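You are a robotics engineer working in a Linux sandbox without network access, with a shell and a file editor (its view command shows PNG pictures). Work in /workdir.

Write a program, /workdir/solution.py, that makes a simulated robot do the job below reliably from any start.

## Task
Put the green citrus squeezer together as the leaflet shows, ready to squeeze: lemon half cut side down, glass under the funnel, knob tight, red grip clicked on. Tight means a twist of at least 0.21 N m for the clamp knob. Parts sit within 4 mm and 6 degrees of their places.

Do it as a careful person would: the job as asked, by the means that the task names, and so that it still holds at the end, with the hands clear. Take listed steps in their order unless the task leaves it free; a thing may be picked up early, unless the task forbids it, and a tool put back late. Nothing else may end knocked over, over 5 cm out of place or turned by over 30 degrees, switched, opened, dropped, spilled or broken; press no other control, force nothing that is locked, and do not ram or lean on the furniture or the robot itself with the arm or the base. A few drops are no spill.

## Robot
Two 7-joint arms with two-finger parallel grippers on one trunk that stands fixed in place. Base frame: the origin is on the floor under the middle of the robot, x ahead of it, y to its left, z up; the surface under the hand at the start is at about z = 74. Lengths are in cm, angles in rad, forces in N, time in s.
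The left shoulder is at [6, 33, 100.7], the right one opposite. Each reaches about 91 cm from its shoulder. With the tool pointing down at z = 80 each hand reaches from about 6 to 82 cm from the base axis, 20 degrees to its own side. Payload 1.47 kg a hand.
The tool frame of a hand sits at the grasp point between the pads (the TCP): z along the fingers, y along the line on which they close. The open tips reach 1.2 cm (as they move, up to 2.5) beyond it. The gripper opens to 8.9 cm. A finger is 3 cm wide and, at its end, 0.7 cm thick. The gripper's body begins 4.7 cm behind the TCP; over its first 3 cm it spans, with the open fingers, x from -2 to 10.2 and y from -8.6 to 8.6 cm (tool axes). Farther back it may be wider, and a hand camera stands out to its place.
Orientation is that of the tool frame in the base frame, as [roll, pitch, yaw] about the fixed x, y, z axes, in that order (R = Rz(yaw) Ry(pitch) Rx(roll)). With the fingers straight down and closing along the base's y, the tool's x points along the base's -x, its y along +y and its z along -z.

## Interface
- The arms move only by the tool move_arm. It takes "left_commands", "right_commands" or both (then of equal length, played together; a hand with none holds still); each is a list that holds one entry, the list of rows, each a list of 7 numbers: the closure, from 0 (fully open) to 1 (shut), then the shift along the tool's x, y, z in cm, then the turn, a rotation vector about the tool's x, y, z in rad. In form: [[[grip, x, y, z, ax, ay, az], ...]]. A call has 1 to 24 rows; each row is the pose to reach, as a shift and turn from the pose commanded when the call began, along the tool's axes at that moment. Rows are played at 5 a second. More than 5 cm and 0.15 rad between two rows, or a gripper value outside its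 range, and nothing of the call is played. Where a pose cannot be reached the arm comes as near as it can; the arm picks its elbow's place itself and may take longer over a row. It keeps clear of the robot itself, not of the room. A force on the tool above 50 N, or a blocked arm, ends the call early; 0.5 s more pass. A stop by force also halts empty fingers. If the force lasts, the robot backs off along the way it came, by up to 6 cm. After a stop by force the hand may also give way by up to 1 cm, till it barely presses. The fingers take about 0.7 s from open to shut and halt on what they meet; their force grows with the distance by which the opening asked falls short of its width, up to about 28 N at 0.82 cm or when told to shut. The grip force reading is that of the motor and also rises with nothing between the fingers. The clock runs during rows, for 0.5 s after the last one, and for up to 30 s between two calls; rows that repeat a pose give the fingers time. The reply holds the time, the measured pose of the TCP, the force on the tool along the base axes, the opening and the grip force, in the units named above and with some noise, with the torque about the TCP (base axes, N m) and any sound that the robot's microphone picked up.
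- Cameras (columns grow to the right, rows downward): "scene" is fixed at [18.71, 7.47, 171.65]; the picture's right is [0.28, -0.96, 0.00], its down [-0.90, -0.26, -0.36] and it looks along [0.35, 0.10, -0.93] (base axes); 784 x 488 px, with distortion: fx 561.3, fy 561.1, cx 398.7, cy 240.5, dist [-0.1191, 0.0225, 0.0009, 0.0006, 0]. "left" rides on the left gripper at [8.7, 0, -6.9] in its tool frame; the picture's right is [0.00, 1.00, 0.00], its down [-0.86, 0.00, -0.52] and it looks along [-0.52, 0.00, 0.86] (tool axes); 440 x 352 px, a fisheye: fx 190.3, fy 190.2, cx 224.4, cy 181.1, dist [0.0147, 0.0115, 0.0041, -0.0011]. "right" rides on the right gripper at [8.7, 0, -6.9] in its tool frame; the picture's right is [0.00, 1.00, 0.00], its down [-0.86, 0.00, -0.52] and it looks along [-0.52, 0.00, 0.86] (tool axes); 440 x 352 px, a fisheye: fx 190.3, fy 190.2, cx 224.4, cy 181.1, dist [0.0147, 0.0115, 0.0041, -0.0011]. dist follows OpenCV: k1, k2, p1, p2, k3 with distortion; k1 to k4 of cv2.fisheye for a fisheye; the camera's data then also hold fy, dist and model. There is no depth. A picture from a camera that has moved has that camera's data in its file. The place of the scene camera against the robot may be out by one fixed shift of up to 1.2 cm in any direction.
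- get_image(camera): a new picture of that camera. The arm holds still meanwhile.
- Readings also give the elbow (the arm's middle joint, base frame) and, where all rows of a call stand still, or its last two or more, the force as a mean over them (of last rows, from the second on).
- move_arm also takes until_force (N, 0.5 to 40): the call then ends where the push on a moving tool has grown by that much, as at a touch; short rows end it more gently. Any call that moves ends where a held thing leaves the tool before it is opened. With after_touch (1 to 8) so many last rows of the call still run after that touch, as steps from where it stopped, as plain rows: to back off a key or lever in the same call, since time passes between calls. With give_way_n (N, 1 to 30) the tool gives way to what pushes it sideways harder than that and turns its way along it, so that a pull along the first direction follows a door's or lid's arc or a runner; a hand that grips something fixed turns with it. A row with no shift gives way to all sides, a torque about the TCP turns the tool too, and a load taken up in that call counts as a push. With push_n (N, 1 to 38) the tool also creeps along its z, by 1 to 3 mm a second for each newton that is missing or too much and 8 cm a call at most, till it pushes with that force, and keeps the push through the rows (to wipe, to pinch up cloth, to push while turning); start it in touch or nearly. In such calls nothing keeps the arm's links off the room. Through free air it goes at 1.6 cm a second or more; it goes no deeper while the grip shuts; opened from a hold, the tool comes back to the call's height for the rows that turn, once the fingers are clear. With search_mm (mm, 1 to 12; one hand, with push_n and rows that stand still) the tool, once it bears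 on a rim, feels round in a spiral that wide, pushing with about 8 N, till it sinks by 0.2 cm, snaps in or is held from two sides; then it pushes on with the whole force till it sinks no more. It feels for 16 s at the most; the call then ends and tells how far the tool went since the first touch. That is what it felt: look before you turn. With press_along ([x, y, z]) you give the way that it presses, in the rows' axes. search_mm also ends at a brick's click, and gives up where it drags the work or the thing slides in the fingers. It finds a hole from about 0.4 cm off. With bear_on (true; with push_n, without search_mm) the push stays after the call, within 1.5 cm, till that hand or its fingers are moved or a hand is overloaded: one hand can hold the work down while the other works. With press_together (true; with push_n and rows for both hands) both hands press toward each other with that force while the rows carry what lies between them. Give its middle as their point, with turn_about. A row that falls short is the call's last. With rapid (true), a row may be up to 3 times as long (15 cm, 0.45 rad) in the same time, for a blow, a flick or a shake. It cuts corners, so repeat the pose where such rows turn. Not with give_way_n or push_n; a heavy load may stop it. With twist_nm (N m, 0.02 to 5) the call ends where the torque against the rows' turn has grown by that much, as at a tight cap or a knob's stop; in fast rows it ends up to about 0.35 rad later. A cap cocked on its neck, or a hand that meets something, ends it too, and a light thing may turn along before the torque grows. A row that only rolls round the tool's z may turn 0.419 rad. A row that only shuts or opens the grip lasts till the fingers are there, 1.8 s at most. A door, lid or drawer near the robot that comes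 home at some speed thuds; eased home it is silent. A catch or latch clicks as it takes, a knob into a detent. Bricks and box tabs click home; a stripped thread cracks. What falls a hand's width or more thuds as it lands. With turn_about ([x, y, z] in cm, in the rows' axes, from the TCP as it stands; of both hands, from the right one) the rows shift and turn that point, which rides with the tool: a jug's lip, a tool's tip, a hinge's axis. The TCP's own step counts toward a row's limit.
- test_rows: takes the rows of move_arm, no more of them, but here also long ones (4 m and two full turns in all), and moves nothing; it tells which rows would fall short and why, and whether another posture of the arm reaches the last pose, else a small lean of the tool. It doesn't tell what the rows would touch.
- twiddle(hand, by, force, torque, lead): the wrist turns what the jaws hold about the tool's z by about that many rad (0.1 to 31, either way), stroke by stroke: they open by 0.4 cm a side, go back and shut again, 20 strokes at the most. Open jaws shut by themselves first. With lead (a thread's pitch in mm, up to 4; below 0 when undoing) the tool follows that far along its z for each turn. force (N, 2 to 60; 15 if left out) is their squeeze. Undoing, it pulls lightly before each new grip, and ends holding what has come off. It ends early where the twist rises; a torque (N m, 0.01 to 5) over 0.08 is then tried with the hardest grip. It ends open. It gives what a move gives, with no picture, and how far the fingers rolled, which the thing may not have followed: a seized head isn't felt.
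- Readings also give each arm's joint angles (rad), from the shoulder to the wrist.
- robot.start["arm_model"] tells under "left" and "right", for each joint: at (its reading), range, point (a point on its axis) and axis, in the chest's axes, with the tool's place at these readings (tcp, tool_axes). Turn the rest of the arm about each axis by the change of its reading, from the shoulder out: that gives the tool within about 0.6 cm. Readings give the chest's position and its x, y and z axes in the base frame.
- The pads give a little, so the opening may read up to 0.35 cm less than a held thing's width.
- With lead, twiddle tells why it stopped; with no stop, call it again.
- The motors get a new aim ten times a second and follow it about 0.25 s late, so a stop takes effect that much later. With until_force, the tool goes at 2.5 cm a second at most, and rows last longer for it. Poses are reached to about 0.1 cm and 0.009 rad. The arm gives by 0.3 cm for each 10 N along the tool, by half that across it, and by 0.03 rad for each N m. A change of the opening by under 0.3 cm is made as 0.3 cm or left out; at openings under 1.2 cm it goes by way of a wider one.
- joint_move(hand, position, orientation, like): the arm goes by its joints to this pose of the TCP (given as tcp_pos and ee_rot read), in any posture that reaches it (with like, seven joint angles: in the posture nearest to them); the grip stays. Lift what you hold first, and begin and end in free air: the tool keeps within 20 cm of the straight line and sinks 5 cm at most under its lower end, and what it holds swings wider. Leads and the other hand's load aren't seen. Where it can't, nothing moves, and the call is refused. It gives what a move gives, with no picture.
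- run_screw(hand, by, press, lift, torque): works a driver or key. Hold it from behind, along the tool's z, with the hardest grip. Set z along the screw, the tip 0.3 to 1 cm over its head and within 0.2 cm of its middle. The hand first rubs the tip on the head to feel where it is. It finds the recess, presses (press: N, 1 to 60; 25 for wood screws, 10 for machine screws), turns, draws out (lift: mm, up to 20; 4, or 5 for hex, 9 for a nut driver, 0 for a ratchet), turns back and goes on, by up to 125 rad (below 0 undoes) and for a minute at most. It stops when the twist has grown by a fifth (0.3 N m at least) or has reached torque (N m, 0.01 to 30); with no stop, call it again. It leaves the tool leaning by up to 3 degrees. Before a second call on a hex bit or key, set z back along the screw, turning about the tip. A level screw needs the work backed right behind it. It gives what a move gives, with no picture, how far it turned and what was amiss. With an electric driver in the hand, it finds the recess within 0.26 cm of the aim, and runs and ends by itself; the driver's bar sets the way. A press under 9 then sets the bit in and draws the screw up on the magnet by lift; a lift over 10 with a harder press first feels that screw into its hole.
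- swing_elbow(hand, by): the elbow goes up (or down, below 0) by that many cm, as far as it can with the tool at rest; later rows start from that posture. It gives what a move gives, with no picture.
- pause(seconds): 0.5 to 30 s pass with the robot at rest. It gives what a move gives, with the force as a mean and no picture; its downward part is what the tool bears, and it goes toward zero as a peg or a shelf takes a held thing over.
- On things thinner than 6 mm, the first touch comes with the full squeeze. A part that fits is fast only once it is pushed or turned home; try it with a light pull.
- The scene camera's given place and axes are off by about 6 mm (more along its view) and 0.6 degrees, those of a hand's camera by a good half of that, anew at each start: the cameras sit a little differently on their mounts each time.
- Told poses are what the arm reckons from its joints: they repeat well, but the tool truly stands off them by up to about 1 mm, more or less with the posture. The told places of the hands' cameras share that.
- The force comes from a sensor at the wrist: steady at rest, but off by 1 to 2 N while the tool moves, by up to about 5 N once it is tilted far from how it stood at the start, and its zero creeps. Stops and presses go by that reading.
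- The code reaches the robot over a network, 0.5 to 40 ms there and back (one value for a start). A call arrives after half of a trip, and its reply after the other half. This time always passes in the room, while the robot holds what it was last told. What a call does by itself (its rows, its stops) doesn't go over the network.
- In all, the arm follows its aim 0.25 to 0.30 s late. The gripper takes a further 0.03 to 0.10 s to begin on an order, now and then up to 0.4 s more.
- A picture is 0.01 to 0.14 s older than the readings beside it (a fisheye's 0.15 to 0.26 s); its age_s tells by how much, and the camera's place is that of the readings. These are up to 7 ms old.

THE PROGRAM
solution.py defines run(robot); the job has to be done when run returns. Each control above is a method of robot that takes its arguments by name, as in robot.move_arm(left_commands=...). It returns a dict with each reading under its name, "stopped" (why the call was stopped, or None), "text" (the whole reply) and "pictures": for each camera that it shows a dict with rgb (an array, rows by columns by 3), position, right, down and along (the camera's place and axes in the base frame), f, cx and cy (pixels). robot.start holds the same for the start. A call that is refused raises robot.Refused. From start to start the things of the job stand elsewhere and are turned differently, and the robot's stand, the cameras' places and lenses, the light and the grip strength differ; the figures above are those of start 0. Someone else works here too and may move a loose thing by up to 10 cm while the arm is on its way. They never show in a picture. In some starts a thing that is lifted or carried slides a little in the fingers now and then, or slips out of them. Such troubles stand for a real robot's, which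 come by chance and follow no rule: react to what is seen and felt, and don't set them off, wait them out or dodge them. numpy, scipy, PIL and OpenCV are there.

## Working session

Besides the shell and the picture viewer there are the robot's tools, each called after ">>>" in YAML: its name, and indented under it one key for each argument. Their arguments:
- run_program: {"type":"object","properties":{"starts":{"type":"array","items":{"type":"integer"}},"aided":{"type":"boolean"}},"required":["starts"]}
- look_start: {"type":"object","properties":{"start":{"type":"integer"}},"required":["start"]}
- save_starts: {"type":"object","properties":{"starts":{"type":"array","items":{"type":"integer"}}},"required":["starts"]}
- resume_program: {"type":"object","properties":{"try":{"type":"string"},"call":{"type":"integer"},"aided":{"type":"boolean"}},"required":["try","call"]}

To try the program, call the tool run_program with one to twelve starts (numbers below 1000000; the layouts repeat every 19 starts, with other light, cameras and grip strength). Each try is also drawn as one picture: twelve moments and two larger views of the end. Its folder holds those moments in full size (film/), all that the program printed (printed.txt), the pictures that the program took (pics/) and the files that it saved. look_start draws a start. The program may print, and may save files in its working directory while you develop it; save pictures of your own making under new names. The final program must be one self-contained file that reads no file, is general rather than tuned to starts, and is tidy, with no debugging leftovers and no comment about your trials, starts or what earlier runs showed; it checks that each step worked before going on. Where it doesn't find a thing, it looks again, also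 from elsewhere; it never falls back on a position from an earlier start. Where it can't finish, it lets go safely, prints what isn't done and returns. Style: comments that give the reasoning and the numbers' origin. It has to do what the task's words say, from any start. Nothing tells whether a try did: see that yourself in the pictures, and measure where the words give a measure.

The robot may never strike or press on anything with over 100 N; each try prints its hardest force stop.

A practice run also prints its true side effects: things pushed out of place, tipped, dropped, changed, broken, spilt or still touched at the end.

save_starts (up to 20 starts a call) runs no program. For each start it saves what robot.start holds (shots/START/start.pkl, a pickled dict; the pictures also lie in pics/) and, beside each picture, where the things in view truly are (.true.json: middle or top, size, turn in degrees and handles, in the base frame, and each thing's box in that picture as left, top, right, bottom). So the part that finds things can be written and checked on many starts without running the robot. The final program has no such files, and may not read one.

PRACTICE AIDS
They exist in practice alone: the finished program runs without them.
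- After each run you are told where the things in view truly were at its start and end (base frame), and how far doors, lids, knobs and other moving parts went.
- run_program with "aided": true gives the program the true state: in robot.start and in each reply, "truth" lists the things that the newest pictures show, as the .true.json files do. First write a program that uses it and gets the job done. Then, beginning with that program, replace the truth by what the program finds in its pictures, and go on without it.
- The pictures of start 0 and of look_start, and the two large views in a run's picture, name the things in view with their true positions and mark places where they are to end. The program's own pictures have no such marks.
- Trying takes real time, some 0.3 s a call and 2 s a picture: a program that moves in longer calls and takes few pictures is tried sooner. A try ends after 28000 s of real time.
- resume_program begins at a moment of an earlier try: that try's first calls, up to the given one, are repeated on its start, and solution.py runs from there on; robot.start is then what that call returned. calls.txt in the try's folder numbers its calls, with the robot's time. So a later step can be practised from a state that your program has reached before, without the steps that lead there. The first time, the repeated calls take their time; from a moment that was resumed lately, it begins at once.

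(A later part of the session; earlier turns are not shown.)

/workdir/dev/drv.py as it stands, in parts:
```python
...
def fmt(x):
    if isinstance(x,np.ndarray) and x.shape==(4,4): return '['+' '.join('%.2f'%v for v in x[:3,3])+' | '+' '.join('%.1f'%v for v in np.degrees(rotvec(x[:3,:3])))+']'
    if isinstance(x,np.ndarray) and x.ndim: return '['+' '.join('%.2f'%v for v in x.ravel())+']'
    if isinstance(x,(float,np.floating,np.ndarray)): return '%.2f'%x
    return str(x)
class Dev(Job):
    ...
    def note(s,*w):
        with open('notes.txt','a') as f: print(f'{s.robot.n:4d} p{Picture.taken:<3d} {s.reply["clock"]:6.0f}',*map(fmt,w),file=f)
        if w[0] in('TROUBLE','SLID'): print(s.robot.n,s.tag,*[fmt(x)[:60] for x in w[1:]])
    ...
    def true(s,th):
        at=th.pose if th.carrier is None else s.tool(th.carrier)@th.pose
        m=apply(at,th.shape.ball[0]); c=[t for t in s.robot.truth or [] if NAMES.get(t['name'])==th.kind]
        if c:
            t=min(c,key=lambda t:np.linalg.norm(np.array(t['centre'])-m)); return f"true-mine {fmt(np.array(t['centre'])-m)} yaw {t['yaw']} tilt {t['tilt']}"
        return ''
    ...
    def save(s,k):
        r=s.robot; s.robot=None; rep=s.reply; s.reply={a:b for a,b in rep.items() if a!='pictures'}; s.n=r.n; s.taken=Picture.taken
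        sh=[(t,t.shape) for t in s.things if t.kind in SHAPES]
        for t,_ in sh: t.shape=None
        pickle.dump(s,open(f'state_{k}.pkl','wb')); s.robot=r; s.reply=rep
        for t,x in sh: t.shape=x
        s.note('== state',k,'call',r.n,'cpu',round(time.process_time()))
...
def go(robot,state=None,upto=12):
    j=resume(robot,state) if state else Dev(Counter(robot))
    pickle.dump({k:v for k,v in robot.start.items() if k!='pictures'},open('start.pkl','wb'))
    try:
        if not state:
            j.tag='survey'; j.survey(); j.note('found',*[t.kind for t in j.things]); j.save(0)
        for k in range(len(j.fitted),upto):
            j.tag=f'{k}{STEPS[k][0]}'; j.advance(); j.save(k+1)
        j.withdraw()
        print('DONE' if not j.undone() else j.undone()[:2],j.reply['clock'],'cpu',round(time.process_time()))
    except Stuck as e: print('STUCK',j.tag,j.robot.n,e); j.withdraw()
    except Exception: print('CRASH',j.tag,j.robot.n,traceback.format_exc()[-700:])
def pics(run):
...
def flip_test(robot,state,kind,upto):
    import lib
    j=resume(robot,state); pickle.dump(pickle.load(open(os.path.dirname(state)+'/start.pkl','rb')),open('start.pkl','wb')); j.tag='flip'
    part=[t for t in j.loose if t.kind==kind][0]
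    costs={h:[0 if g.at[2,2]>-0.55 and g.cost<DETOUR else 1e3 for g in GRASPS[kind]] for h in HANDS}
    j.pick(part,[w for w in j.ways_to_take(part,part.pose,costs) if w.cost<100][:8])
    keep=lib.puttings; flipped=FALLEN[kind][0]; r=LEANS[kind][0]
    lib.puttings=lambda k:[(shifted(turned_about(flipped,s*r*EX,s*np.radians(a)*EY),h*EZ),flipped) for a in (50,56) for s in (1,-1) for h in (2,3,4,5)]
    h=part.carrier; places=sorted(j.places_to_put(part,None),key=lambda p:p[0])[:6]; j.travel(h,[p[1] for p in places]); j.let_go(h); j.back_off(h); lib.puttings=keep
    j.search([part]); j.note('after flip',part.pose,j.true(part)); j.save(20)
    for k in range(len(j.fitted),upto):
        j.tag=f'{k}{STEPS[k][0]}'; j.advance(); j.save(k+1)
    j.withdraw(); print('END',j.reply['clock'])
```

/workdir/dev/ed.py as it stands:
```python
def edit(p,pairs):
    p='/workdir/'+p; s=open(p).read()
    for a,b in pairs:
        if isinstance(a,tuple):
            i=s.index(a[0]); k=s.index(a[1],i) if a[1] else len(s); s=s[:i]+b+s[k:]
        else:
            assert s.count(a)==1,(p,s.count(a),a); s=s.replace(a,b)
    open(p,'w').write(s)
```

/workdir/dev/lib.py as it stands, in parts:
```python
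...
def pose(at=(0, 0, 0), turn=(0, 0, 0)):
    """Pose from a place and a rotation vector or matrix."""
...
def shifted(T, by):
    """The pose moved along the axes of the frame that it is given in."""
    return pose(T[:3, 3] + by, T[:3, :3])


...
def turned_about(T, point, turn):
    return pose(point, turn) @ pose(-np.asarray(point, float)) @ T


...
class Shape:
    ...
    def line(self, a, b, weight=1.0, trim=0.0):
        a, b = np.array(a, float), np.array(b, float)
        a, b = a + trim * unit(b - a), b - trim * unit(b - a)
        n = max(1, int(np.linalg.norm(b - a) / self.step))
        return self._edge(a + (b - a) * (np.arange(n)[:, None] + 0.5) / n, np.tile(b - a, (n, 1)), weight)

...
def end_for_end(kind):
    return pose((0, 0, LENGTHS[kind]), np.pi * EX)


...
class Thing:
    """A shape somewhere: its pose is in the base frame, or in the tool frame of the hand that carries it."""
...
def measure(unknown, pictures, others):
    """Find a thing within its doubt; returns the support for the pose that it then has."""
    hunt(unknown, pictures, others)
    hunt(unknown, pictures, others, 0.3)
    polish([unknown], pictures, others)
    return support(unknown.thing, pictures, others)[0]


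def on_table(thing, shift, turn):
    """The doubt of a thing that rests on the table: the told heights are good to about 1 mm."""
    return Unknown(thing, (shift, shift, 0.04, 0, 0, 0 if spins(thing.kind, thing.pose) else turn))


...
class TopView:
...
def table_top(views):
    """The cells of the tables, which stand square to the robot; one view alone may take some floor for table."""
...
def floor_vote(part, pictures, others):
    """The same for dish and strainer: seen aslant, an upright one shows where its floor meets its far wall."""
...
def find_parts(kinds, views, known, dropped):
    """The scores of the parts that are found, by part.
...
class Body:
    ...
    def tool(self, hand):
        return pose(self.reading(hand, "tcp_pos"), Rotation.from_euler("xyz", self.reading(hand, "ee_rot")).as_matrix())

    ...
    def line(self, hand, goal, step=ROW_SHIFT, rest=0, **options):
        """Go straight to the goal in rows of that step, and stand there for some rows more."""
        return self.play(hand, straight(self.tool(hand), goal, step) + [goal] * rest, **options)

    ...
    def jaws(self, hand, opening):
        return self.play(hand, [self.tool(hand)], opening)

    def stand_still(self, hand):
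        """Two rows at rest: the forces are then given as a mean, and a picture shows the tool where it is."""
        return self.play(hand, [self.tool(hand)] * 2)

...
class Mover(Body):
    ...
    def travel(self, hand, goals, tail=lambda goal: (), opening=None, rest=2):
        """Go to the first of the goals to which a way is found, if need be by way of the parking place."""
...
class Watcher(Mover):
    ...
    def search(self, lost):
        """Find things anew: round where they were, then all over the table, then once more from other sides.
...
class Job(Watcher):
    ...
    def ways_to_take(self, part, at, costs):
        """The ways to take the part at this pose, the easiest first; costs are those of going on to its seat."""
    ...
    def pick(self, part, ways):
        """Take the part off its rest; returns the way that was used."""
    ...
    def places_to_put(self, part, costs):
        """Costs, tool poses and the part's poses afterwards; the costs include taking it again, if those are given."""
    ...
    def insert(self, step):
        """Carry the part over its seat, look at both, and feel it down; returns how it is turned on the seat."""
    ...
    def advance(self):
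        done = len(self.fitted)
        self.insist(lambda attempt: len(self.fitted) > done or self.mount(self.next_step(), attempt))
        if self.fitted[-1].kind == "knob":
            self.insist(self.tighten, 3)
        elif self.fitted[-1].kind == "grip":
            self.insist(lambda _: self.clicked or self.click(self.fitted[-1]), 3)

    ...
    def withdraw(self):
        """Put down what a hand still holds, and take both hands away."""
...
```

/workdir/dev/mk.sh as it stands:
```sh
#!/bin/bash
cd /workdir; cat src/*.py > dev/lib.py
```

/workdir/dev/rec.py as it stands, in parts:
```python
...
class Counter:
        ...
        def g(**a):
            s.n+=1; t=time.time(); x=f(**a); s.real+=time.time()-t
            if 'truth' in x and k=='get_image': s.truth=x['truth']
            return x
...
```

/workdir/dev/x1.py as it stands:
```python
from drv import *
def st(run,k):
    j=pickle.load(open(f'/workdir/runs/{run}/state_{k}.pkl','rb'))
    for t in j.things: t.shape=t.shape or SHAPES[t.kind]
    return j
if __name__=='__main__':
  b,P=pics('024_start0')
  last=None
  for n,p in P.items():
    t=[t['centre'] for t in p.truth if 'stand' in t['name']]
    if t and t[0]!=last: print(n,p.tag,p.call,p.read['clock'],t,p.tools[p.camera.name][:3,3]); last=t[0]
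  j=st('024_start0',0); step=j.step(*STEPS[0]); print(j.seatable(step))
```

```bash
cd /workdir && sed -n 154p runs/045_start102/notes.txt; cat > /tmp/a.py <<'E'
import sys; sys.path.insert(0,'/workdir/dev')
from x1 import *
out=[]
for run in ('045_start104','045_start100','045_start101','045_start103'):
    b,P=pics(run); ps=[p for p in P.values() if p.tag=='survey']
    for p in ps: p.camera.fix=[q for q in ps if q.camera.name==p.camera.name][-1].camera.fix
    views=[TopView(p) for p in ps]
    agreed = np.sum([v.table for v in views], 0) > 0.4 * np.sum([v.seen for v in views], 0)
    top=table_top(views)
    out.append(np.dstack([top*120,agreed*255,top*120])[::-1,::-1].astype(np.uint8))
cv2.imwrite('/workdir/v/q.png',np.vstack([np.hstack(out[:2]),np.hstack(out[2:])]))
E
python3 /tmp/a.py
```

```text
 318 p78     772        true-mine [-0.05 -0.10 -0.07] yaw 156.0 tilt 180
```

View /workdir/v/q.png

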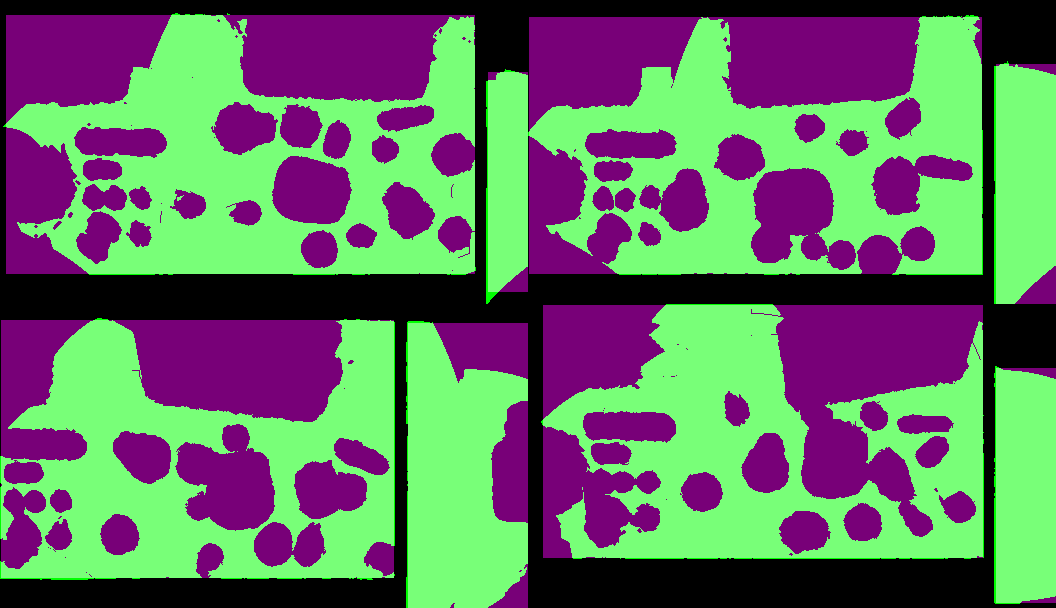

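```bash
cd /workdir && python3 - <<'E'
import sys; sys.path.insert(0,'dev')
from ed import edit
edit('dev/drv.py',[(("    costs={h:[0 if g.at[2,2]>-0.55","    for k in range(len(j.fitted),upto):\n        j.tag=f'{k}{STEPS[k][0]}'; j.advance(); j.save(k+1)\n    j.withdraw(); print('END'"),
'''    for lean in (20,35,10,45):
        costs={h:[0 if g.at[2,2]>-0.55 and g.cost<DETOUR else 1e3 for g in GRASPS[kind]] for h in HANDS}
        j.pick(part,[w for w in j.ways_to_take(part,part.pose,costs) if w.cost<100][:8])
        keep=lib.puttings; flipped=FALLEN[kind][0]; r=LEANS[kind][0]
        lib.puttings=lambda k:[(shifted(turned_about(flipped,s*r*EX,s*np.radians(lean)*EY),h*EZ),flipped) for s in (1,-1) for h in (6,8,10,12,14)]
        h=part.carrier; places=sorted(j.places_to_put(part,None),key=lambda p:p[0])[:6]; j.travel(h,[p[1] for p in places])
        part.pose,part.carrier=j.tool(h)@part.pose,None; j.jaws(h,FULL_GAP); j.stand_still(h); j.line(h,shifted(j.tool(h),6*EZ)); lib.puttings=keep
        j.search([part]); j.note('after flip',part.pose,j.true(part)); j.save(20)
        if 'tilt 180' in j.true(part): break
''')])
E
cat > solution.py <<'E'
import os
os.environ['OMP_NUM_THREADS']=os.environ['OPENBLAS_NUM_THREADS']='1'
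import sys; sys.path.insert(0,'/workdir/dev')
from drv import *
def run(robot): flip_test(robot,'/workdir/runs/045_start100/state_5.pkl','strainer',7)
E
```

```text
(no output)
```

>>> resume_program:
  try: "045_start100"
  call: 198
  aided: true

```text
start 100: the program crashed; ended at 702 s after 82 calls; force stops 1, the hardest at 50 N; side effects: squeezer strainer is still touched; picture: runs/055_start100/film.png
truly, at the start (base frame, cm): squeezer stand middle [55.5, 7.0, 85.8], turned -1.0 degrees; drip dish middle [38.6, 15.3, 74.7], turned 151.0 degrees; juice glass middle [38.3, 4.3, 76.8], turned 176.0 degrees; spacer sleeve middle [63.9, -5.6, 76.4], turned -36.0 degrees; spacer sleeve middle [67.7, 5.4, 76.4], turned -52.0 degrees; funnel bracket middle [49.8, 36.4, 74.9], turned -102.0 degrees; juice funnel middle [60.1, 22.8, 76.2], turned 78.0 degrees; round strainer middle [35.6, -11.8, 74.8], turned 139.0 degrees; small lemon half middle [38.7, -21.8, 75.7], turned 167.0 degrees; squeezer head middle [53.5, -16.2, 78.1], turned 85.0 degrees; lever rod middle [57.8, -28.2, 74.7], turned 81.0 degrees; clamp knob middle [36.1, -2.7, 75.0], turned -116.0 degrees; lever grip middle [69.9, -18.2, 75.2], turned -104.0 degrees
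truly, at the end (base frame, cm): squeezer stand middle [49.3, 9.4, 85.8], turned 1.0 degrees; drip dish middle [49.3, 7.9, 76.1], turned -43.0 degrees; juice glass middle [49.3, 7.8, 78.5], turned 58.0 degrees; spacer sleeve middle [63.9, -5.6, 76.4], turned -36.0 degrees; spacer sleeve middle [49.1, 14.1, 81.2], turned -52.0 degrees; funnel bracket middle [49.3, 9.7, 84.4], turned 1.0 degrees; juice funnel middle [49.3, 7.9, 84.2], turned -146.0 degrees; round strainer middle [36.8, 48.7, 106.1], turned 42.0 degrees; small lemon half middle [38.7, -21.8, 75.7], turned 167.0 degrees; squeezer head middle [53.5, -16.2, 78.1], turned 85.0 degrees; lever rod middle [57.8, -28.2, 74.7], turned 81.0 degrees; clamp knob middle [36.1, -2.7, 75.0], turned -116.0 degrees; lever grip middle [69.9, -18.2, 75.2], turned -104.0 degrees; mill paddle middle [40.2, 56.0, 78.7], turned -90.0 degrees; crank knob middle [41.2, 45.5, 75.6], turned -90.0 degrees; thumb nut middle [50.2, 52.0, 74.6], turned -90.0 degrees
Traceback (most recent call last):
  File "solution.py", line 5, in run
    def run(robot): flip_test(robot,'/workdir/runs/045_start100/state_5.pkl','strainer',7)
                    ~~~~~~~~~^^^^^^^^^^^^^^^^^^^^^^^^^^^^^^^^^^^^^^^^^^^^^^^^^^^^^^^^^^^^^
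  File "/workdir/dev/drv.py", line 129, in flip_test
    h=part.carrier; places=sorted(j.places_to_put(part,None),key=lambda p:p[0])[:6]; j.travel(h,[p[1] for p in places])
                                                                                     ~~~~~~~~^^^^^^^^^^^^^^^^^^^^^^^^^^
  File "/workdir/dev/lib.py", line 1677, in travel
    raise NoWay(f"no way for the {hand} hand")
lib.NoWay: no way for the left hand
```

```bash
cd /workdir && cut -c1-220 runs/055_start100/notes.txt | grep -v "eased\|near\|>>"; tail -5 runs/055_start100/printed.txt
```

```text
 201 p51     492 reach strainer right 0 4 [30.76 -6.94 80.33] tilt 59.82 cost 2.27
 202 p52     492 hover strainer 0.72 [-0.03 0.11 0.02 | -0.0 -0.0 0.0]
 202 p52     492        true-mine [0.06 -0.16 -0.03] yaw 139.0 tilt 0
 206 p52     501 closed strainer 6.19 27.80
 210 p54     504 hold 169.69 170.54 [-0.03 -0.00 0.01 | 0.0 0.3 0.0] [-0.02 -0.00 0.02]
 210 p54     504        true-mine [0.15 -0.15 0.01] yaw 140.0 tilt 0
 230 p58     564 faced [45.94 -35.24 73.99 | 0.0 0.0 0.0]
 230 p58     564 after flip [45.94 -35.24 73.99 | 0.0 0.0 0.0] true-mine [0.06 -0.06 -0.03] yaw 82.0 tilt 0
 230 p58     564 == state 20 call 230 cpu 3
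 234 p58     582 reach strainer left 0 4 [40.16 -31.80 80.41] tilt 59.99 cost 2.46
 235 p59     582 hover strainer 0.72 [0.06 -0.05 0.01 | 0.0 -0.0 0.0]
 235 p59     582        true-mine [-0.00 -0.00 -0.04] yaw 82.0 tilt 0
 239 p59     591 closed strainer 6.19 28.00
 243 p61     594 hold 156.41 157.97 [0.07 0.00 -0.02 | 0.0 -0.5 0.0] [0.05 0.00 -0.04]
 243 p61     594        true-mine [-0.08 0.03 0.02] yaw 82.0 tilt 0
 265 p65     663 faced [43.69 -34.68 73.97 | 0.0 0.0 -0.0]
 265 p65     663 after flip [43.69 -34.68 73.97 | 0.0 0.0 -0.0] true-mine [0.01 -0.02 -0.01] yaw -102.0 tilt 0
 265 p65     663 == state 20 call 265 cpu 5
 269 p65     681 reach strainer left 0 4 [37.87 -31.31 80.38] tilt 59.99 cost 2.45
 270 p66     681 hover strainer 0.73 [0.12 0.00 0.03 | -0.0 -0.0 0.0]
 270 p66     681        true-mine [-0.11 -0.02 -0.03] yaw -102.0 tilt 0
 274 p66     690 closed strainer 6.24 28.10
 278 p68     693 hold 167.67 167.89 [0.04 -0.00 -0.01 | 0.0 -0.3 0.0] [0.03 -0.00 -0.02]
 278 p68     693        true-mine [-0.04 -0.00 0.08] yaw -102.0 tilt 0
    h=part.carrier; places=sorted(j.places_to_put(part,None),key=lambda p:p[0])[:6]; j.travel(h,[p[1] for p in places])
                                                                                     ~~~~~~~~^^^^^^^^^^^^^^^^^^^^^^^^^^
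  File "/workdir/dev/lib.py", line 1677, in travel
    raise NoWay(f"no way for the {hand} hand")
lib.NoWay: no way for the left hand
```

```bash
cd /workdir && cat > dev/u2.py <<'E'
from x1 import *
b,P=pics('045_start102')
for ns,hv in (((74,75),78),((79,80),83)):
    ps=[P[n] for n in ns]; known=[t for t in ps[0].things if t.kind!='strainer']
    f=find_parts(['strainer'],[TopView(p) for p in ps],known,True)
    for t,s in f.items():
        print(ns,s,fmt(t.pose),[x['centre'] for x in ps[0].truth if 'strainer' in x['name'] and 'round' in x['name']])
        p=P[hv]; print('votes',floor_vote(t,ps,known),floor_vote(t,[p],known))
        for flip in (np.eye(4),end_for_end('strainer')):
            u=Thing('strainer',t.pose@flip); print('  hover',u.pose[2,2],measure(on_table(u,0.3,0.05),[p],known),floor_vote(u,[p],known))
print([ (n,P[n].camera.name,P[n].call) for n in range(72,85)])
E
cd dev; python3 u2.py
```

```text
(74, 75) 0.6279186091973056 [43.02 47.47 75.67 | -180.0 -0.0 -0.0] [[43.0, 47.3, 74.8]]
votes -0.0 0.16556259850178964
  hover -1.0 0.5357202707620551 0.14574404280094655
  hover 1.0 0.3736040527005453 -0.2151109702986548
(79, 80) 0.6355321008565276 [42.95 47.24 75.69 | 180.0 0.0 -0.0] [[43.0, 47.3, 74.8]]
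votes -0.0 0.19162873214767637
  hover -1.0 0.5891255927662427 0.15941094550710558
  hover 1.0 0.4721580913705281 -0.22759417557973796
[(72, 'left', 300), (73, 'left', 302), (74, 'left', 307), (75, 'left', 309), (76, 'left', 312), (77, 'left', 315), (78, 'left', 318), (79, 'left', 321), (80, 'left', 323), (81, 'left', 326), (82, 'left', 329), (83, 'left', 333), (84, 'left', 339)]
```

```bash
cd /workdir && cp dev/stub.py solution.py; dev/mk.sh; cat dev/ev.py
```

```text
"""summary of a dev run: troubles, seated values, knob"""
import sys,glob,re
for d in sorted(glob.glob(f'/workdir/runs/{sys.argv[1]}_*')):
    L=open(d+'/notes.txt').read().split('\n')
    op=[l for l in L if '   opened' in l]; pr=[l for l in L if ' press ' in l]
    tw=[float(l.split('twist')[1].split()[1]) for l in L if '   twist' in l]
    print(d[-8:], 'knob',op[-1].split('opened')[1] if op else None,'max',max(tw) if tw else None,'press',pr[-1].split('press')[1].split()[0] if pr else None,
      'eased',sum(' eased ' in l for l in L),'searched',sum(' searched ' in l for l in L))
    for l in L:
        if 'TROUBLE' in l or 'SLID' in l: print('   ',l[:150])
```

>>> run_program:
  starts: [106,107,108,109,110,111]
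  aided: true

```text
start 106: the program ran to its end; ended at 1283 s after 574 calls; force stops 0; side effects: none; picture: runs/056_start106/film.png
truly, at the start (base frame, cm): squeezer stand middle [50.5, 7.8, 85.8], turned -83.0 degrees; drip dish middle [39.5, 20.8, 74.7], turned 75.0 degrees; juice glass middle [36.1, 36.7, 76.8], turned 166.0 degrees; spacer sleeve middle [38.8, -0.8, 76.4], turned 98.0 degrees; spacer sleeve middle [53.2, 29.1, 76.4], turned -43.0 degrees; funnel bracket middle [66.4, 33.7, 74.9], turned 129.0 degrees; juice funnel middle [66.6, 14.4, 76.2], turned 85.0 degrees; round strainer middle [45.7, -6.6, 74.8], turned -94.0 degrees; small lemon half middle [56.6, -21.0, 75.7], turned -48.0 degrees; squeezer head middle [57.8, -9.2, 78.1], turned 122.0 degrees; lever rod middle [66.5, -26.0, 74.7], turned 92.0 degrees; clamp knob middle [45.7, -15.1, 75.0], turned 113.0 degrees; lever grip middle [34.7, -16.0, 75.2], turned -173.0 degrees; crank knob middle [41.2, 50.5, 75.6], turned -90.0 degrees; crown nut middle [50.2, 50.5, 74.8], turned -90.0 degrees
truly, at the end (base frame, cm): squeezer stand middle [50.5, 7.9, 85.8], turned -84.0 degrees; drip dish middle [49.1, 7.7, 76.1], turned -159.0 degrees; spacer sleeve middle [55.2, 8.4, 87.8], turned 83.0 degrees; funnel bracket middle [50.9, 7.9, 84.5], turned -84.0 degrees; juice funnel middle [49.1, 7.8, 84.4], turned 92.0 degrees; round strainer middle [49.2, 7.7, 86.7], turned 63.0 degrees; small lemon half middle [49.0, 7.9, 87.8], turned 123.0 degrees; squeezer head middle [51.4, 7.4, 94.3], turned -84.0 degrees; lever rod middle [53.1, 5.2, 101.0], turned 105.0 degrees; clamp knob middle [55.2, 8.4, 97.2], turned 44.0 degrees; lever grip middle [55.4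, 5.5, 106.8], turned 90.0 degrees; crank knob middle [41.2, 50.5, 75.6], turned -90.0 degrees; mill paddle middle [40.2, 61.0, 78.7], turned -90.0 degrees; crown nut middle [50.2, 50.5, 74.8], turned -90.0 degrees; thumb nut middle [50.2, 57.0, 74.6], turned -90.0 degrees; thumb nut middle [50.2, 62.5, 74.6], turned -90.0 degrees
151 3bracket
207 5strainer
498 10rod
DONE 1283.3 cpu 62

start 107: the program ran to its end; ended at 1214 s after 573 calls; force stops 0; side effects: none; picture: runs/056_start107/film.png
truly, at the start (base frame, cm): squeezer stand middle [49.3, -8.6, 85.8], turned -101.0 degrees; drip dish middle [64.7, 0.7, 74.7], turned 78.0 degrees; juice glass middle [43.6, 25.3, 76.8], turned 89.0 degrees; spacer sleeve middle [71.4, 1.7, 76.4], turned -4.0 degrees; spacer sleeve middle [36.8, 25.1, 76.4], turned 135.0 degrees; funnel bracket middle [58.8, 33.7, 74.9], turned -47.0 degrees; juice funnel middle [64.4, 11.5, 76.2], turned 76.0 degrees; round strainer middle [75.8, -26.4, 74.8], turned -128.0 degrees; small lemon half middle [45.5, -30.9, 75.7], turned -66.0 degrees; squeezer head middle [48.2, 9.4, 78.1], turned 96.0 degrees; lever rod middle [64.0, -26.7, 74.7], turned 128.0 degrees; clamp knob middle [71.8, -34.1, 75.0], turned -87.0 degrees; lever grip middle [70.9, -16.0, 75.2], turned 66.0 degrees; crank knob middle [46.2, 45.5, 75.6], turned -90.0 degrees; crown nut middle [55.2, 45.5, 74.8], turned -90.0 degrees
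truly, at the end (base frame, cm): squeezer stand middle [49.3, -8.6, 85.8], turned -101.0 degrees; drip dish middle [47.9, -8.3, 76.1], turned 33.0 degrees; juice glass middle [47.8, -8.2, 78.5], turned 62.0 degrees; spacer sleeve middle [53.9, -9.5, 87.8], turned -72.0 degrees; funnel bracket middle [49.6, -8.7, 84.5], turned -101.0 degrees; juice funnel middle [47.8, -8.2, 84.4], turned -29.0 degrees; round strainer middle [47.9, -8.2, 86.7], turned 56.0 degrees; small lemon half middle [47.8, -8.4, 87.8], turned -137.0 degrees; squeezer head middle [49.9, -9.3, 94.3], turned -102.0 degrees; lever rod middle [50.9, -11.9, 101.0], turned 91.0 degrees; clamp knob middle [53.9, -9.5, 97.2], turned 1.0 degrees; lever grip middle [53.2, -12.3, 106.8], turned -104.0 degrees; mill paddle middle [45.2, 56.0, 78.7], turned -90.0 degrees; crank knob middle [46.2, 45.5, 75.6], turned -90.0 degrees; thumb nut middle [55.2, 52.0, 74.6], turned -90.0 degrees; crown nut middle [55.2, 45.5, 74.8], turned -90.0 degrees
183 4funnel the funnel not where expected None []
202 4funnel
325 8head
DONE 1213.8 cpu 67

start 108: the program ran to its end; ended at 1375 s after 634 calls; force stops 0; side effects: none; picture: runs/056_start108/film.png
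truly, at the start (base frame, cm): squeezer stand middle [56.0, 15.8, 85.8], turned 93.0 degrees; drip dish middle [37.1, 30.5, 74.7], turned 167.0 degrees; juice glass middle [41.4, 45.6, 76.8], turned 123.0 degrees; spacer sleeve middle [68.8, 15.0, 76.4], turned -42.0 degrees; spacer sleeve middle [44.8, 31.2, 76.4], turned 61.0 degrees; funnel bracket middle [66.2, 43.6, 74.9], turned 114.0 degrees; juice funnel middle [63.9, 30.6, 76.2], turned -130.0 degrees; round strainer middle [41.6, 20.3, 74.8], turned -148.0 degrees; small lemon half middle [36.5, -8.6, 75.7], turned 119.0 degrees; squeezer head middle [47.4, -23.8, 78.1], turned 167.0 degrees; lever rod middle [62.2, -3.5, 74.7], turned 103.0 degrees; clamp knob middle [37.9, 0.8, 75.0], turned -112.0 degrees; lever grip middle [69.2, -2.4, 75.2], turned 177.0 degrees
truly, at the end (base frame, cm): squeezer stand middle [56.0, 15.8, 85.8], turned 93.0 degrees; drip dish middle [57.6, 16.0, 76.1], turned 177.0 degrees; juice glass middle [57.6, 16.0, 78.5], turned -20.0 degrees; spacer sleeve middle [51.3, 15.6, 81.2], turned 156.0 degrees; spacer sleeve middle [51.3, 15.6, 87.8], turned -117.0 degrees; funnel bracket middle [55.7, 15.9, 84.5], turned 93.0 degrees; juice funnel middle [57.6, 15.9, 84.4], turned -52.0 degrees; round strainer middle [57.7, 15.8, 86.7], turned 151.0 degrees; small lemon half middle [57.7, 16.1, 87.8], turned 108.0 degrees; squeezer head middle [55.2, 16.4, 94.3], turned 93.0 degrees; lever rod middle [53.6, 18.7, 101.0], turned -87.0 degrees; clamp knob middle [51.3, 15.6, 97.2], turned 164.0 degrees; lever grip middle [51.2, 18.6, 106.8], turned -72.0 degrees; crank knob middle [41.2, 60.5, 75.6], turned -90.0 degrees; crown nut middle [50.2, 60.5, 74.8], turned -90.0 degrees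; mill paddle middle [40.2, 71.0, 78.7], turned -90.0 degrees
63 0dish the dish not where expected None []
286 7sleeve the sleeve not where expected None ['thud']
DONE 1375.4 cpu 65

start 109: the program ran to its end; ended at 1315 s after 654 calls; force stops 0; side effects: none; picture: runs/056_start109/film.png
truly, at the start (base frame, cm): squeezer stand middle [66.8, 4.3, 85.8], turned -97.0 degrees; drip dish middle [47.0, 15.9, 74.7], turned -110.0 degrees; juice glass middle [36.2, 32.1, 76.8], turned -49.0 degrees; spacer sleeve middle [48.8, 7.9, 76.4], turned 166.0 degrees; spacer sleeve middle [54.7, -0.5, 76.4], turned 71.0 degrees; funnel bracket middle [50.1, 29.6, 74.9], turned 58.0 degrees; juice funnel middle [35.5, 16.7, 76.2], turned -147.0 degrees; round strainer middle [67.8, -10.0, 74.8], turned -92.0 degrees; small lemon half middle [51.9, -21.2, 75.7], turned 121.0 degrees; squeezer head middle [45.9, -10.7, 78.1], turned 116.0 degrees; lever rod middle [61.3, -23.1, 74.7], turned 70.0 degrees; clamp knob middle [46.4, 0.7, 75.0], turned 47.0 degrees; lever grip middle [43.1, -20.1, 75.2], turned -45.0 degrees
truly, at the end (base frame, cm): squeezer stand middle [66.9, 4.4, 85.8], turned -97.0 degrees; drip dish middle [65.5, 4.6, 76.1], turned 49.0 degrees; juice glass middle [65.4, 4.5, 78.5], turned 64.0 degrees; spacer sleeve middle [71.5, 3.8, 87.8], turned -67.0 degrees; spacer sleeve middle [71.6, 3.8, 81.2], turned -55.0 degrees; funnel bracket middle [67.2, 4.4, 84.5], turned -97.0 degrees; juice funnel middle [65.4, 4.5, 84.4], turned 70.0 degrees; round strainer middle [65.5, 4.4, 86.7], turned -160.0 degrees; small lemon half middle [65.3, 4.6, 87.8], turned 45.0 degrees; squeezer head middle [67.6, 3.7, 94.3],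 turned -97.0 degrees; lever rod middle [68.8, 1.1, 101.0], turned 78.0 degrees; clamp knob middle [71.5, 3.8, 97.2], turned 126.0 degrees; lever grip middle [71.1, 0.8, 106.8], turned -102.0 degrees; crank knob middle [41.2, 50.5, 75.6], turned -90.0 degrees; mill paddle middle [40.2, 61.0, 78.7], turned -90.0 degrees; crown nut middle [50.2, 50.5, 74.8], turned -90.0 degrees
DONE 1315.0 cpu 65

start 110: the program ran to its end; ended at 1130 s after 546 calls; force stops 0; side effects: none; picture: runs/056_start110/film.png
truly, at the start (base frame, cm): squeezer stand middle [65.6, -5.0, 85.8], turned -160.0 degrees; drip dish middle [57.2, 9.8, 74.7], turned 3.0 degrees; juice glass middle [47.9, 17.4, 76.8], turned -167.0 degrees; spacer sleeve middle [47.9, -13.6, 76.4], turned -174.0 degrees; spacer sleeve middle [49.6, 33.0, 76.4], turned 1.0 degrees; funnel bracket middle [61.2, 30.9, 74.9], turned 55.0 degrees; juice funnel middle [70.6, 10.6, 76.2], turned -79.0 degrees; round strainer middle [65.8, -25.6, 74.8], turned 132.0 degrees; small lemon half middle [47.4, -1.8, 75.7], turned -3.0 degrees; squeezer head middle [47.5, -25.9, 78.1], turned 170.0 degrees; lever rod middle [73.6, -24.5, 74.7], turned 84.0 degrees; clamp knob middle [56.4, -18.5, 75.0], turned -165.0 degrees; lever grip middle [38.5, -27.1, 75.2], turned -1.0 degrees
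truly, at the end (base frame, cm): squeezer stand middle [65.6, -5.0, 85.8], turned -160.0 degrees; drip dish middle [65.1, -3.6, 76.1], turned -67.0 degrees; juice glass middle [65.2, -3.6, 78.5], turned -117.0 degrees; spacer sleeve middle [67.3, -9.4, 81.2], turned 116.0 degrees; spacer sleeve middle [67.2, -9.4, 87.8], turned 171.0 degrees; funnel bracket middle [65.7, -5.2, 84.5], turned -160.0 degrees; juice funnel middle [65.2, -3.6, 84.4], turned -164.0 degrees; round strainer middle [65.2, -3.7, 86.7], turned -88.0 degrees; small lemon half middle [65.1, -3.6, 87.8], turned -148.0 degrees; squeezer head middle [65.4, -5.9, 94.3], turned -160.0 degrees; lever rod middle [63.6, -8.1, 101.0], turned -39.0 degrees; clamp knob middle [67.2, -9.4, 97.2], turned 179.0 degrees; lever grip middle [64.5, -10.2, 106.8], turned 93.0 degrees; mill paddle middle [45.2, 56.0, 78.7], turned -90.0 degrees; crank knob middle [46.2, 45.5, 75.6], turned -90.0 degrees; thumb nut middle [55.2, 52.0, 74.6], turned -90.0 degrees
DONE 1129.6 cpu 62

start 111: the program ran to its end; ended at 1187 s after 560 calls; force stops 0; side effects: none; picture: runs/056_start111/film.png
truly, at the start (base frame, cm): squeezer stand middle [57.8, 6.3, 85.8], turned -82.0 degrees; drip dish middle [71.6, 19.6, 74.7], turned 94.0 degrees; juice glass middle [51.0, 37.6, 76.8], turned 6.0 degrees; spacer sleeve middle [48.6, 23.3, 76.4], turned 159.0 degrees; spacer sleeve middle [42.6, 6.7, 76.4], turned 17.0 degrees; funnel bracket middle [51.1, 48.3, 74.9], turned 87.0 degrees; juice funnel middle [73.3, 3.7, 76.2], turned -53.0 degrees; round strainer middle [51.8, -12.5, 74.8], turned -112.0 degrees; small lemon half middle [39.9, -4.6, 75.7], turned -30.0 degrees; squeezer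 head middle [48.0, -25.1, 78.1], turned -129.0 degrees; lever rod middle [67.1, -16.0, 74.7], turned 87.0 degrees; clamp knob middle [59.8, -21.1, 75.0], turned 119.0 degrees; lever grip middle [60.0, -12.2, 75.2], turned -154.0 degrees; crank knob middle [46.2, 55.5, 75.6], turned -90.0 degrees; crown nut middle [55.2, 55.5, 74.8], turned -90.0 degrees
truly, at the end (base frame, cm): squeezer stand middle [58.1, 6.8, 85.8], turned -86.0 degrees; drip dish middle [56.5, 6.6, 76.1], turned 113.0 degrees; juice glass middle [56.6, 6.7, 78.5], turned 5.0 degrees; spacer sleeve middle [62.7, 7.1, 87.8], turned -62.0 degrees; spacer sleeve middle [62.8, 7.0, 81.2], turned 81.0 degrees; funnel bracket middle [58.4, 6.8, 84.5], turned -86.0 degrees; juice funnel middle [56.7, 6.7, 84.4], turned -18.0 degrees; round strainer middle [56.6, 6.6, 86.7], turned 43.0 degrees; small lemon half middle [56.8, 6.6, 87.8], turned 18.0 degrees; squeezer head middle [58.9, 6.3, 94.3], turned -87.0 degrees; lever rod middle [60.6, 3.9, 101.0], turned 91.0 degrees; clamp knob middle [62.8, 7.1, 97.2], turned 79.0 degrees; lever grip middle [62.9, 4.0, 106.8], turned -91.0 degrees; crank knob middle [46.2, 55.5, 75.6], turned -90.0 degrees; mill paddle middle [45.2, 66.0, 78.7], turned -90.0 degrees; crown nut middle [55.2, 55.5, 74.8], turned -90.0 degrees
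136 3bracket the bracket not where expected None []
257 6lemon the lemon not where expected None []
DONE 1186.5 cpu 56
```

```bash
cd /workdir; python3 dev/ev.py 056; grep -c REFUSED runs/056*/notes.txt; ls runs/056_start106; cat runs/056_start106/printed.txt | cut -c1-300
```

```text
start106 knob  37.47 0.33 max 0.33 press 11.71 eased 12 searched 5
     151 p38     369 SLID
     207 p52     499 SLID
     498 p108   1073 SLID
start107 knob  38.25 0.35 max 0.34 press 19.81 eased 12 searched 3
     183 p47     446 TROUBLE the funnel not where expected None []
     202 p53     488 SLID
     325 p81     749 SLID
start108 knob  38.52 0.45 max 0.44 press 27.81 eased 18 searched 3
      63 p19     185 TROUBLE the dish not where expected None []
     286 p67     651 TROUBLE the sleeve not where expected None ['thud']
start109 knob  38.50 0.37 max 0.39 press 17.41 eased 13 searched 5
start110 knob  38.43 0.44 max 0.43 press 10.68 eased 13 searched 2
start111 knob  38.56 0.51 max 0.42 press 20.09 eased 12 searched 1
     136 p37     312 TROUBLE the bracket not where expected None []
     257 p63     575 TROUBLE the lemon not where expected None []
runs/056_start106/notes.txt:0
runs/056_start107/notes.txt:0
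runs/056_start108/notes.txt:0
runs/056_start109/notes.txt:0
runs/056_start110/notes.txt:0
runs/056_start111/notes.txt:0
calls.txt
film
film.png
notes.txt
pics
pics.pkl
printed.txt
solution.py
start.pkl
state_0.pkl
state_1.pkl
state_10.pkl
state_11.pkl
state_12.pkl
state_2.pkl
state_3.pkl
state_4.pkl
state_5.pkl
state_6.pkl
state_7.pkl
state_8.pkl
state_9.pkl
151 3bracket
207 5strainer
498 10rod
DONE 1283.3 cpu 62
```

>>> run_program:
  starts: [112,113,114,115,116,117]
  aided: true

```text
start 112: the program ran to its end; ended at 1156 s after 546 calls; force stops 0; side effects: none; picture: runs/057_start112/film.png
truly, at the start (base frame, cm): squeezer stand middle [54.9, 0.3, 85.8], turned -91.0 degrees; drip dish middle [45.2, 17.7, 74.7], turned -160.0 degrees; juice glass middle [44.5, 35.8, 76.8], turned -108.0 degrees; spacer sleeve middle [44.3, -10.2, 76.4], turned 16.0 degrees; spacer sleeve middle [35.4, 2.4, 76.4], turned -128.0 degrees; funnel bracket middle [64.7, 29.9, 74.9], turned 16.0 degrees; juice funnel middle [63.3, 13.7, 76.2], turned 37.0 degrees; round strainer middle [35.6, -32.1, 74.8], turned 101.0 degrees; small lemon half middle [64.6, -11.4, 75.7], turned 93.0 degrees; squeezer head middle [46.2, -25.1, 78.1], turned -163.0 degrees; lever rod middle [71.3, -28.1, 74.7], turned 104.0 degrees; clamp knob middle [52.2, -13.3, 75.0], turned -111.0 degrees; lever grip middle [58.4, -17.7, 75.2], turned 31.0 degrees; crank knob middle [41.2, 45.5, 75.6], turned -90.0 degrees; crown nut middle [50.2, 45.5, 74.8], turned -90.0 degrees
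truly, at the end (base frame, cm): squeezer stand middle [55.0, 0.3, 85.8], turned -90.0 degrees; drip dish middle [53.5, 0.3, 76.1], turned 125.0 degrees; juice glass middle [53.6, 0.4, 78.5], turned 158.0 degrees; spacer sleeve middle [59.7, 0.2, 81.2], turned -28.0 degrees; spacer sleeve middle [59.7, 0.3, 87.8], turned 23.0 degrees; funnel bracket middle [55.3, 0.3, 84.5], turned -90.0 degrees; juice funnel middle [53.5, 0.3, 84.4], turned 108.0 degrees; round strainer middle [53.5, 0.3, 86.7], turned -19.0 degrees; small lemon half middle [53.7, 0.3, 87.8], turned -147.0 degrees; squeezer head middle [55.8, -0.3, 94.3], turned -90.0 degrees; lever rod middle [57.3, -2.8, 101.0], turned 93.0 degrees; clamp knob middle [59.7, 0.3, 97.2], turned -127.0 degrees; lever grip middle [59.6, -2.8, 106.8], turned -82.0 degrees; mill paddle middle [40.2, 56.0, 78.7], turned -90.0 degrees; crank knob middle [41.2, 45.5, 75.6], turned -90.0 degrees; thumb nut middle [50.2, 52.0, 74.6], turned -90.0 degrees
161 4funnel
DONE 1156.1 cpu 55

start 113: the program ran to its end; ended at 1474 s after 724 calls; force stops 0; side effects: none; picture: runs/057_start113/film.png
truly, at the start (base frame, cm): squeezer stand middle [63.2, 5.0, 85.8], turned -90.0 degrees; drip dish middle [49.5, 9.6, 74.7], turned 90.0 degrees; juice glass middle [72.0, 38.4, 76.8], turned 93.0 degrees; spacer sleeve middle [68.4, 19.0, 76.4], turned 2.0 degrees; spacer sleeve middle [51.2, -1.3, 76.4], turned 166.0 degrees; funnel bracket middle [77.5, 23.9, 74.9], turned -87.0 degrees; juice funnel middle [51.4, 42.5, 76.2], turned 174.0 degrees; round strainer middle [77.9, 2.7, 74.8], turned -79.0 degrees; small lemon half middle [54.9, -23.9, 75.7], turned 173.0 degrees; squeezer head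 middle [54.3, -12.6, 78.1], turned 59.0 degrees; lever rod middle [81.4, -18.0, 74.7], turned 85.0 degrees; clamp knob middle [67.9, -7.8, 75.0], turned 104.0 degrees; lever grip middle [45.1, -0.7, 75.2], turned -14.0 degrees
truly, at the end (base frame, cm): squeezer stand middle [63.2, 5.1, 85.8], turned -90.0 degrees; drip dish middle [61.7, 5.1, 76.1], turned 45.0 degrees; juice glass middle [61.6, 5.2, 78.5], turned -79.0 degrees; spacer sleeve middle [67.9, 5.1, 87.8], turned 91.0 degrees; spacer sleeve middle [67.8, 5.1, 81.2], turned -174.0 degrees; funnel bracket middle [63.5, 5.1, 84.5], turned -90.0 degrees; juice funnel middle [61.7, 5.2, 84.4], turned 29.0 degrees; round strainer middle [61.7, 5.2, 86.7], turned -65.0 degrees; small lemon half middle [61.7, 5.3, 87.8], turned 38.0 degrees; squeezer head middle [64.0, 4.6, 94.3], turned -90.0 degrees; lever rod middle [65.5, 2.1, 101.0], turned 96.0 degrees; clamp knob middle [67.9, 5.1, 97.2], turned 28.0 degrees; lever grip middle [67.8, 2.1, 106.8], turned 110.0 degrees; crank knob middle [51.2, 50.5, 75.6], turned -90.0 degrees; mill paddle middle [50.2, 61.0, 78.7], turned -90.0 degrees; crown nut middle [60.2, 50.5, 74.8], turned -90.0 degrees
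160 4funnel the funnel not where expected None ['thud']
326 9knob
372 9knob the knob doesn't get tight None []
631 10rod the rod doesn't go home None []
DONE 1474.3 cpu 81

start 114: the program ran to its end; ended at 1093 s after 525 calls; force stops 0; side effects: none; picture: runs/057_start114/film.png
truly, at the start (base frame, cm): squeezer stand middle [57.6, 10.0, 85.8], turned -87.0 degrees; drip dish middle [40.8, 22.4, 74.7], turned 119.0 degrees; juice glass middle [38.8, 44.5, 76.8], turned 64.0 degrees; spacer sleeve middle [66.4, 32.8, 76.4], turned 38.0 degrees; spacer sleeve middle [49.8, 21.1, 76.4], turned -106.0 degrees; funnel bracket middle [52.4, 47.2, 74.9], turned 87.0 degrees; juice funnel middle [57.9, 34.1, 76.2], turned -44.0 degrees; round strainer middle [36.4, -17.1, 74.8], turned 117.0 degrees; small lemon half middle [45.3, -11.2, 75.7], turned 104.0 degrees; squeezer head middle [53.2, -2.5, 78.1], turned -95.0 degrees; lever rod middle [60.6, -15.5, 74.7], turned 69.0 degrees; clamp knob middle [40.6, 2.9, 75.0], turned 63.0 degrees; lever grip middle [66.3, -5.0, 75.2], turned 137.0 degrees; crank knob middle [41.2, 60.5, 75.6], turned -90.0 degrees; crown nut middle [50.2, 60.5, 74.8], turned -90.0 degrees; citrus squeezer leaflet middle [85.2, 17.1, 87.3], turned -90.0 degrees
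truly, at the end (base frame, cm): squeezer stand middle [57.6, 10.0, 85.8], turned -87.0 degrees; drip dish middle [56.0, 9.9, 76.1], turned -164.0 degrees; juice glass middle [56.1, 10.0, 78.5], turned 171.0 degrees; spacer sleeve middle [62.2, 10.2, 87.8], turned -35.0 degrees; funnel bracket middle [57.9, 10.0, 84.5], turned -87.0 degrees; juice funnel middle [56.2, 9.9, 84.4], turned -86.0 degrees; round strainer middle [56.3, 9.8, 86.7], turned 90.0 degrees; small lemon half middle [56.2, 10.0, 87.8], turned 122.0 degrees; squeezer head middle [58.4, 9.5, 94.3], turned -87.0 degrees; lever rod middle [60.0, 7.1, 101.0], turned 96.0 degrees; clamp knob middle [62.3, 10.2, 97.2], turned 168.0 degrees; lever grip middle [62.3, 7.2, 106.8], turned -100.0 degrees; crank knob middle [41.2, 60.5, 75.6], turned -90.0 degrees; crown nut middle [50.2, 60.5, 74.8], turned -90.0 degrees; mill paddle middle [40.2, 71.0, 78.7], turned -90.0 degrees; cup deck middle [55.7, -60.8, 75.7], turned -90.0 degrees
DONE 1093.0 cpu 52

start 115: the program ran to its end; ended at 1148 s after 543 calls; force stops 0; side effects: none; picture: runs/057_start115/film.png
truly, at the start (base frame, cm): squeezer stand middle [58.6, 4.5, 85.8], turned -97.0 degrees; drip dish middle [44.9, 1.8, 74.7], turned 105.0 degrees; juice glass middle [49.8, 27.3, 76.8], turned -48.0 degrees; spacer sleeve middle [47.7, 38.9, 76.4], turned 107.0 degrees; spacer sleeve middle [74.4, 15.4, 76.4], turned 47.0 degrees; funnel bracket middle [62.2, 37.4, 74.9], turned -151.0 degrees; juice funnel middle [65.2, 21.9, 76.2], turned 64.0 degrees; round strainer middle [78.0, 0.7, 74.8], turned -25.0 degrees; small lemon half middle [47.3, -17.1, 75.7], turned 7.0 degrees; squeezer head middle [58.3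, -15.0, 78.1], turned -4.0 degrees; lever rod middle [83.1, -21.3, 74.7], turned 113.0 degrees; clamp knob middle [43.0, -29.4, 75.0], turned -56.0 degrees; lever grip middle [52.1, -26.9, 75.2], turned -85.0 degrees
truly, at the end (base frame, cm): squeezer stand middle [58.7, 4.5, 85.8], turned -97.0 degrees; drip dish middle [57.2, 4.6, 76.1], turned -114.0 degrees; juice glass middle [57.3, 4.6, 78.5], turned 154.0 degrees; spacer sleeve middle [63.3, 3.9, 87.8], turned -22.0 degrees; spacer sleeve middle [63.4, 3.9, 81.2], turned 22.0 degrees; funnel bracket middle [59.0, 4.5, 84.5], turned -97.0 degrees; juice funnel middle [57.2, 4.7, 84.4], turned -124.0 degrees; round strainer middle [57.3, 4.7, 86.7], turned 12.0 degrees; small lemon half middle [57.3, 4.7, 87.8], turned -121.0 degrees; squeezer head middle [59.4, 3.9, 94.3], turned -98.0 degrees; lever rod middle [60.5, 1.2, 101.0], turned 102.0 degrees; clamp knob middle [63.3, 3.9, 97.2], turned -21.0 degrees; lever grip middle [62.8, 0.9, 106.8], turned -92.0 degrees; crank knob middle [51.2, 50.5, 75.6], turned -90.0 degrees; mill paddle middle [50.2, 61.0, 78.7], turned -90.0 degrees; crown nut middle [60.2, 50.5, 74.8], turned -90.0 degrees
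499 11grip the grip lies the other way round None []
DONE 1148.2 cpu 56

start 116: the program ran to its end; ended at 1151 s after 553 calls; force stops 0; side effects: none; picture: runs/057_start116/film.png
truly, at the start (base frame, cm): squeezer stand middle [48.0, 16.0, 85.8], turned 173.0 degrees; drip dish middle [42.3, 33.6, 74.7], turned 82.0 degrees; juice glass middle [57.2, 32.5, 76.8], turned 146.0 degrees; spacer sleeve middle [56.8, -3.9, 76.4], turned 37.0 degrees; spacer sleeve middle [59.2, 15.4, 76.4], turned -3.0 degrees; funnel bracket middle [55.8, 46.1, 74.9], turned -172.0 degrees; juice funnel middle [67.2, 35.0, 76.2], turned -119.0 degrees; round strainer middle [37.2, -1.5, 74.8], turned -174.0 degrees; small lemon half middle [51.1, -14.3, 75.7], turned 2.0 degrees; squeezer head middle [68.2, 16.9, 78.1], turned -22.0 degrees; lever rod middle [66.5, -8.9, 74.7], turned 123.0 degrees; clamp knob middle [34.3, -11.1, 75.0], turned -89.0 degrees; lever grip middle [61.5, 4.2, 75.2], turned -146.0 degrees
truly, at the end (base frame, cm): squeezer stand middle [40.6, 21.2, 85.8], turned 170.0 degrees; drip dish middle [40.9, 22.6, 76.1], turned 87.0 degrees; juice glass middle [41.0, 22.6, 78.5], turned -59.0 degrees; spacer sleeve middle [39.8, 16.6, 87.8], turned 41.0 degrees; spacer sleeve middle [39.8, 16.5, 81.2], turned -17.0 degrees; funnel bracket middle [40.5, 20.9, 84.5], turned 170.0 degrees; juice funnel middle [40.9, 22.6, 84.4], turned 20.0 degrees; round strainer middle [40.9, 22.6, 86.7], turned -139.0 degrees; small lemon half middle [40.9, 22.6, 87.8], turned 157.0 degrees; squeezer head middle [39.9, 20.5, 94.3], turned 169.0 degrees; lever rod middle [37.3, 19.5, 101.0], turned 129.0 degrees; clamp knob middle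 [39.8, 16.6, 97.2], turned 117.0 degrees; lever grip middle [36.9, 17.2, 106.8], turned -47.0 degrees; crank knob middle [41.2, 60.5, 75.6], turned -90.0 degrees; crown nut middle [50.2, 60.5, 74.8], turned -90.0 degrees; mill paddle middle [40.2, 71.0, 78.7], turned -90.0 degrees
18 survey the stand not where expected
500 10rod
DONE 1151.3 cpu 69

start 117: the program ran to its end; ended at 1283 s after 653 calls; force stops 0; side effects: none; picture: runs/057_start117/film.png
truly, at the start (base frame, cm): squeezer stand middle [65.0, 10.1, 85.8], turned -102.0 degrees; drip dish middle [46.9, 1.6, 74.7], turned -159.0 degrees; juice glass middle [73.0, 25.7, 76.8], turned 48.0 degrees; spacer sleeve middle [69.3, 40.7, 76.4], turned 77.0 degrees; spacer sleeve middle [77.9, 5.0, 76.4], turned -6.0 degrees; funnel bracket middle [58.7, 31.0, 74.9], turned -148.0 degrees; juice funnel middle [48.5, 15.7, 76.2], turned 55.0 degrees; round strainer middle [77.7, -6.9, 74.8], turned 9.0 degrees; small lemon half middle [62.4, -8.0, 75.7], turned -30.0 degrees; squeezer head middle [48.5, -9.6, 78.1], turned 67.0 degrees; lever rod middle [76.8, -18.2, 74.7], turned 91.0 degrees; clamp knob middle [47.9, -21.9, 75.0], turned -169.0 degrees; lever grip middle [68.4, -20.4, 75.2], turned -175.0 degrees
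truly, at the end (base frame, cm): squeezer stand middle [61.8, 5.5, 85.8], turned -106.0 degrees; drip dish middle [60.4, 6.0, 76.1], turned 139.0 degrees; juice glass middle [60.5, 6.0, 78.5], turned -73.0 degrees; spacer sleeve middle [66.3, 4.2, 87.8], turned 2.0 degrees; spacer sleeve middle [66.3, 4.2, 81.2], turned -53.0 degrees; funnel bracket middle [62.1, 5.4, 84.5], turned -106.0 degrees; juice funnel middle [60.4, 5.9, 84.4], turned -96.0 degrees; round strainer middle [60.4, 5.8, 86.7], turned -8.0 degrees; small lemon half middle [60.4, 5.9, 87.8], turned 44.0 degrees; squeezer head middle [62.4, 4.8, 94.3], turned -106.0 degrees; lever rod middle [63.1, 2.0, 101.0], turned 89.0 degrees; clamp knob middle [66.3, 4.2, 97.2], turned -91.0 degrees; lever grip middle [65.3, 1.3, 106.8], turned -92.0 degrees; crank knob middle [51.2, 50.5, 75.6], turned -90.0 degrees; mill paddle middle [50.2, 61.0, 78.7], turned -90.0 degrees; crown nut middle [60.2, 50.5, 74.8], turned -90.0 degrees
17 survey the stand not where expected
DONE 1283.5 cpu 59
```

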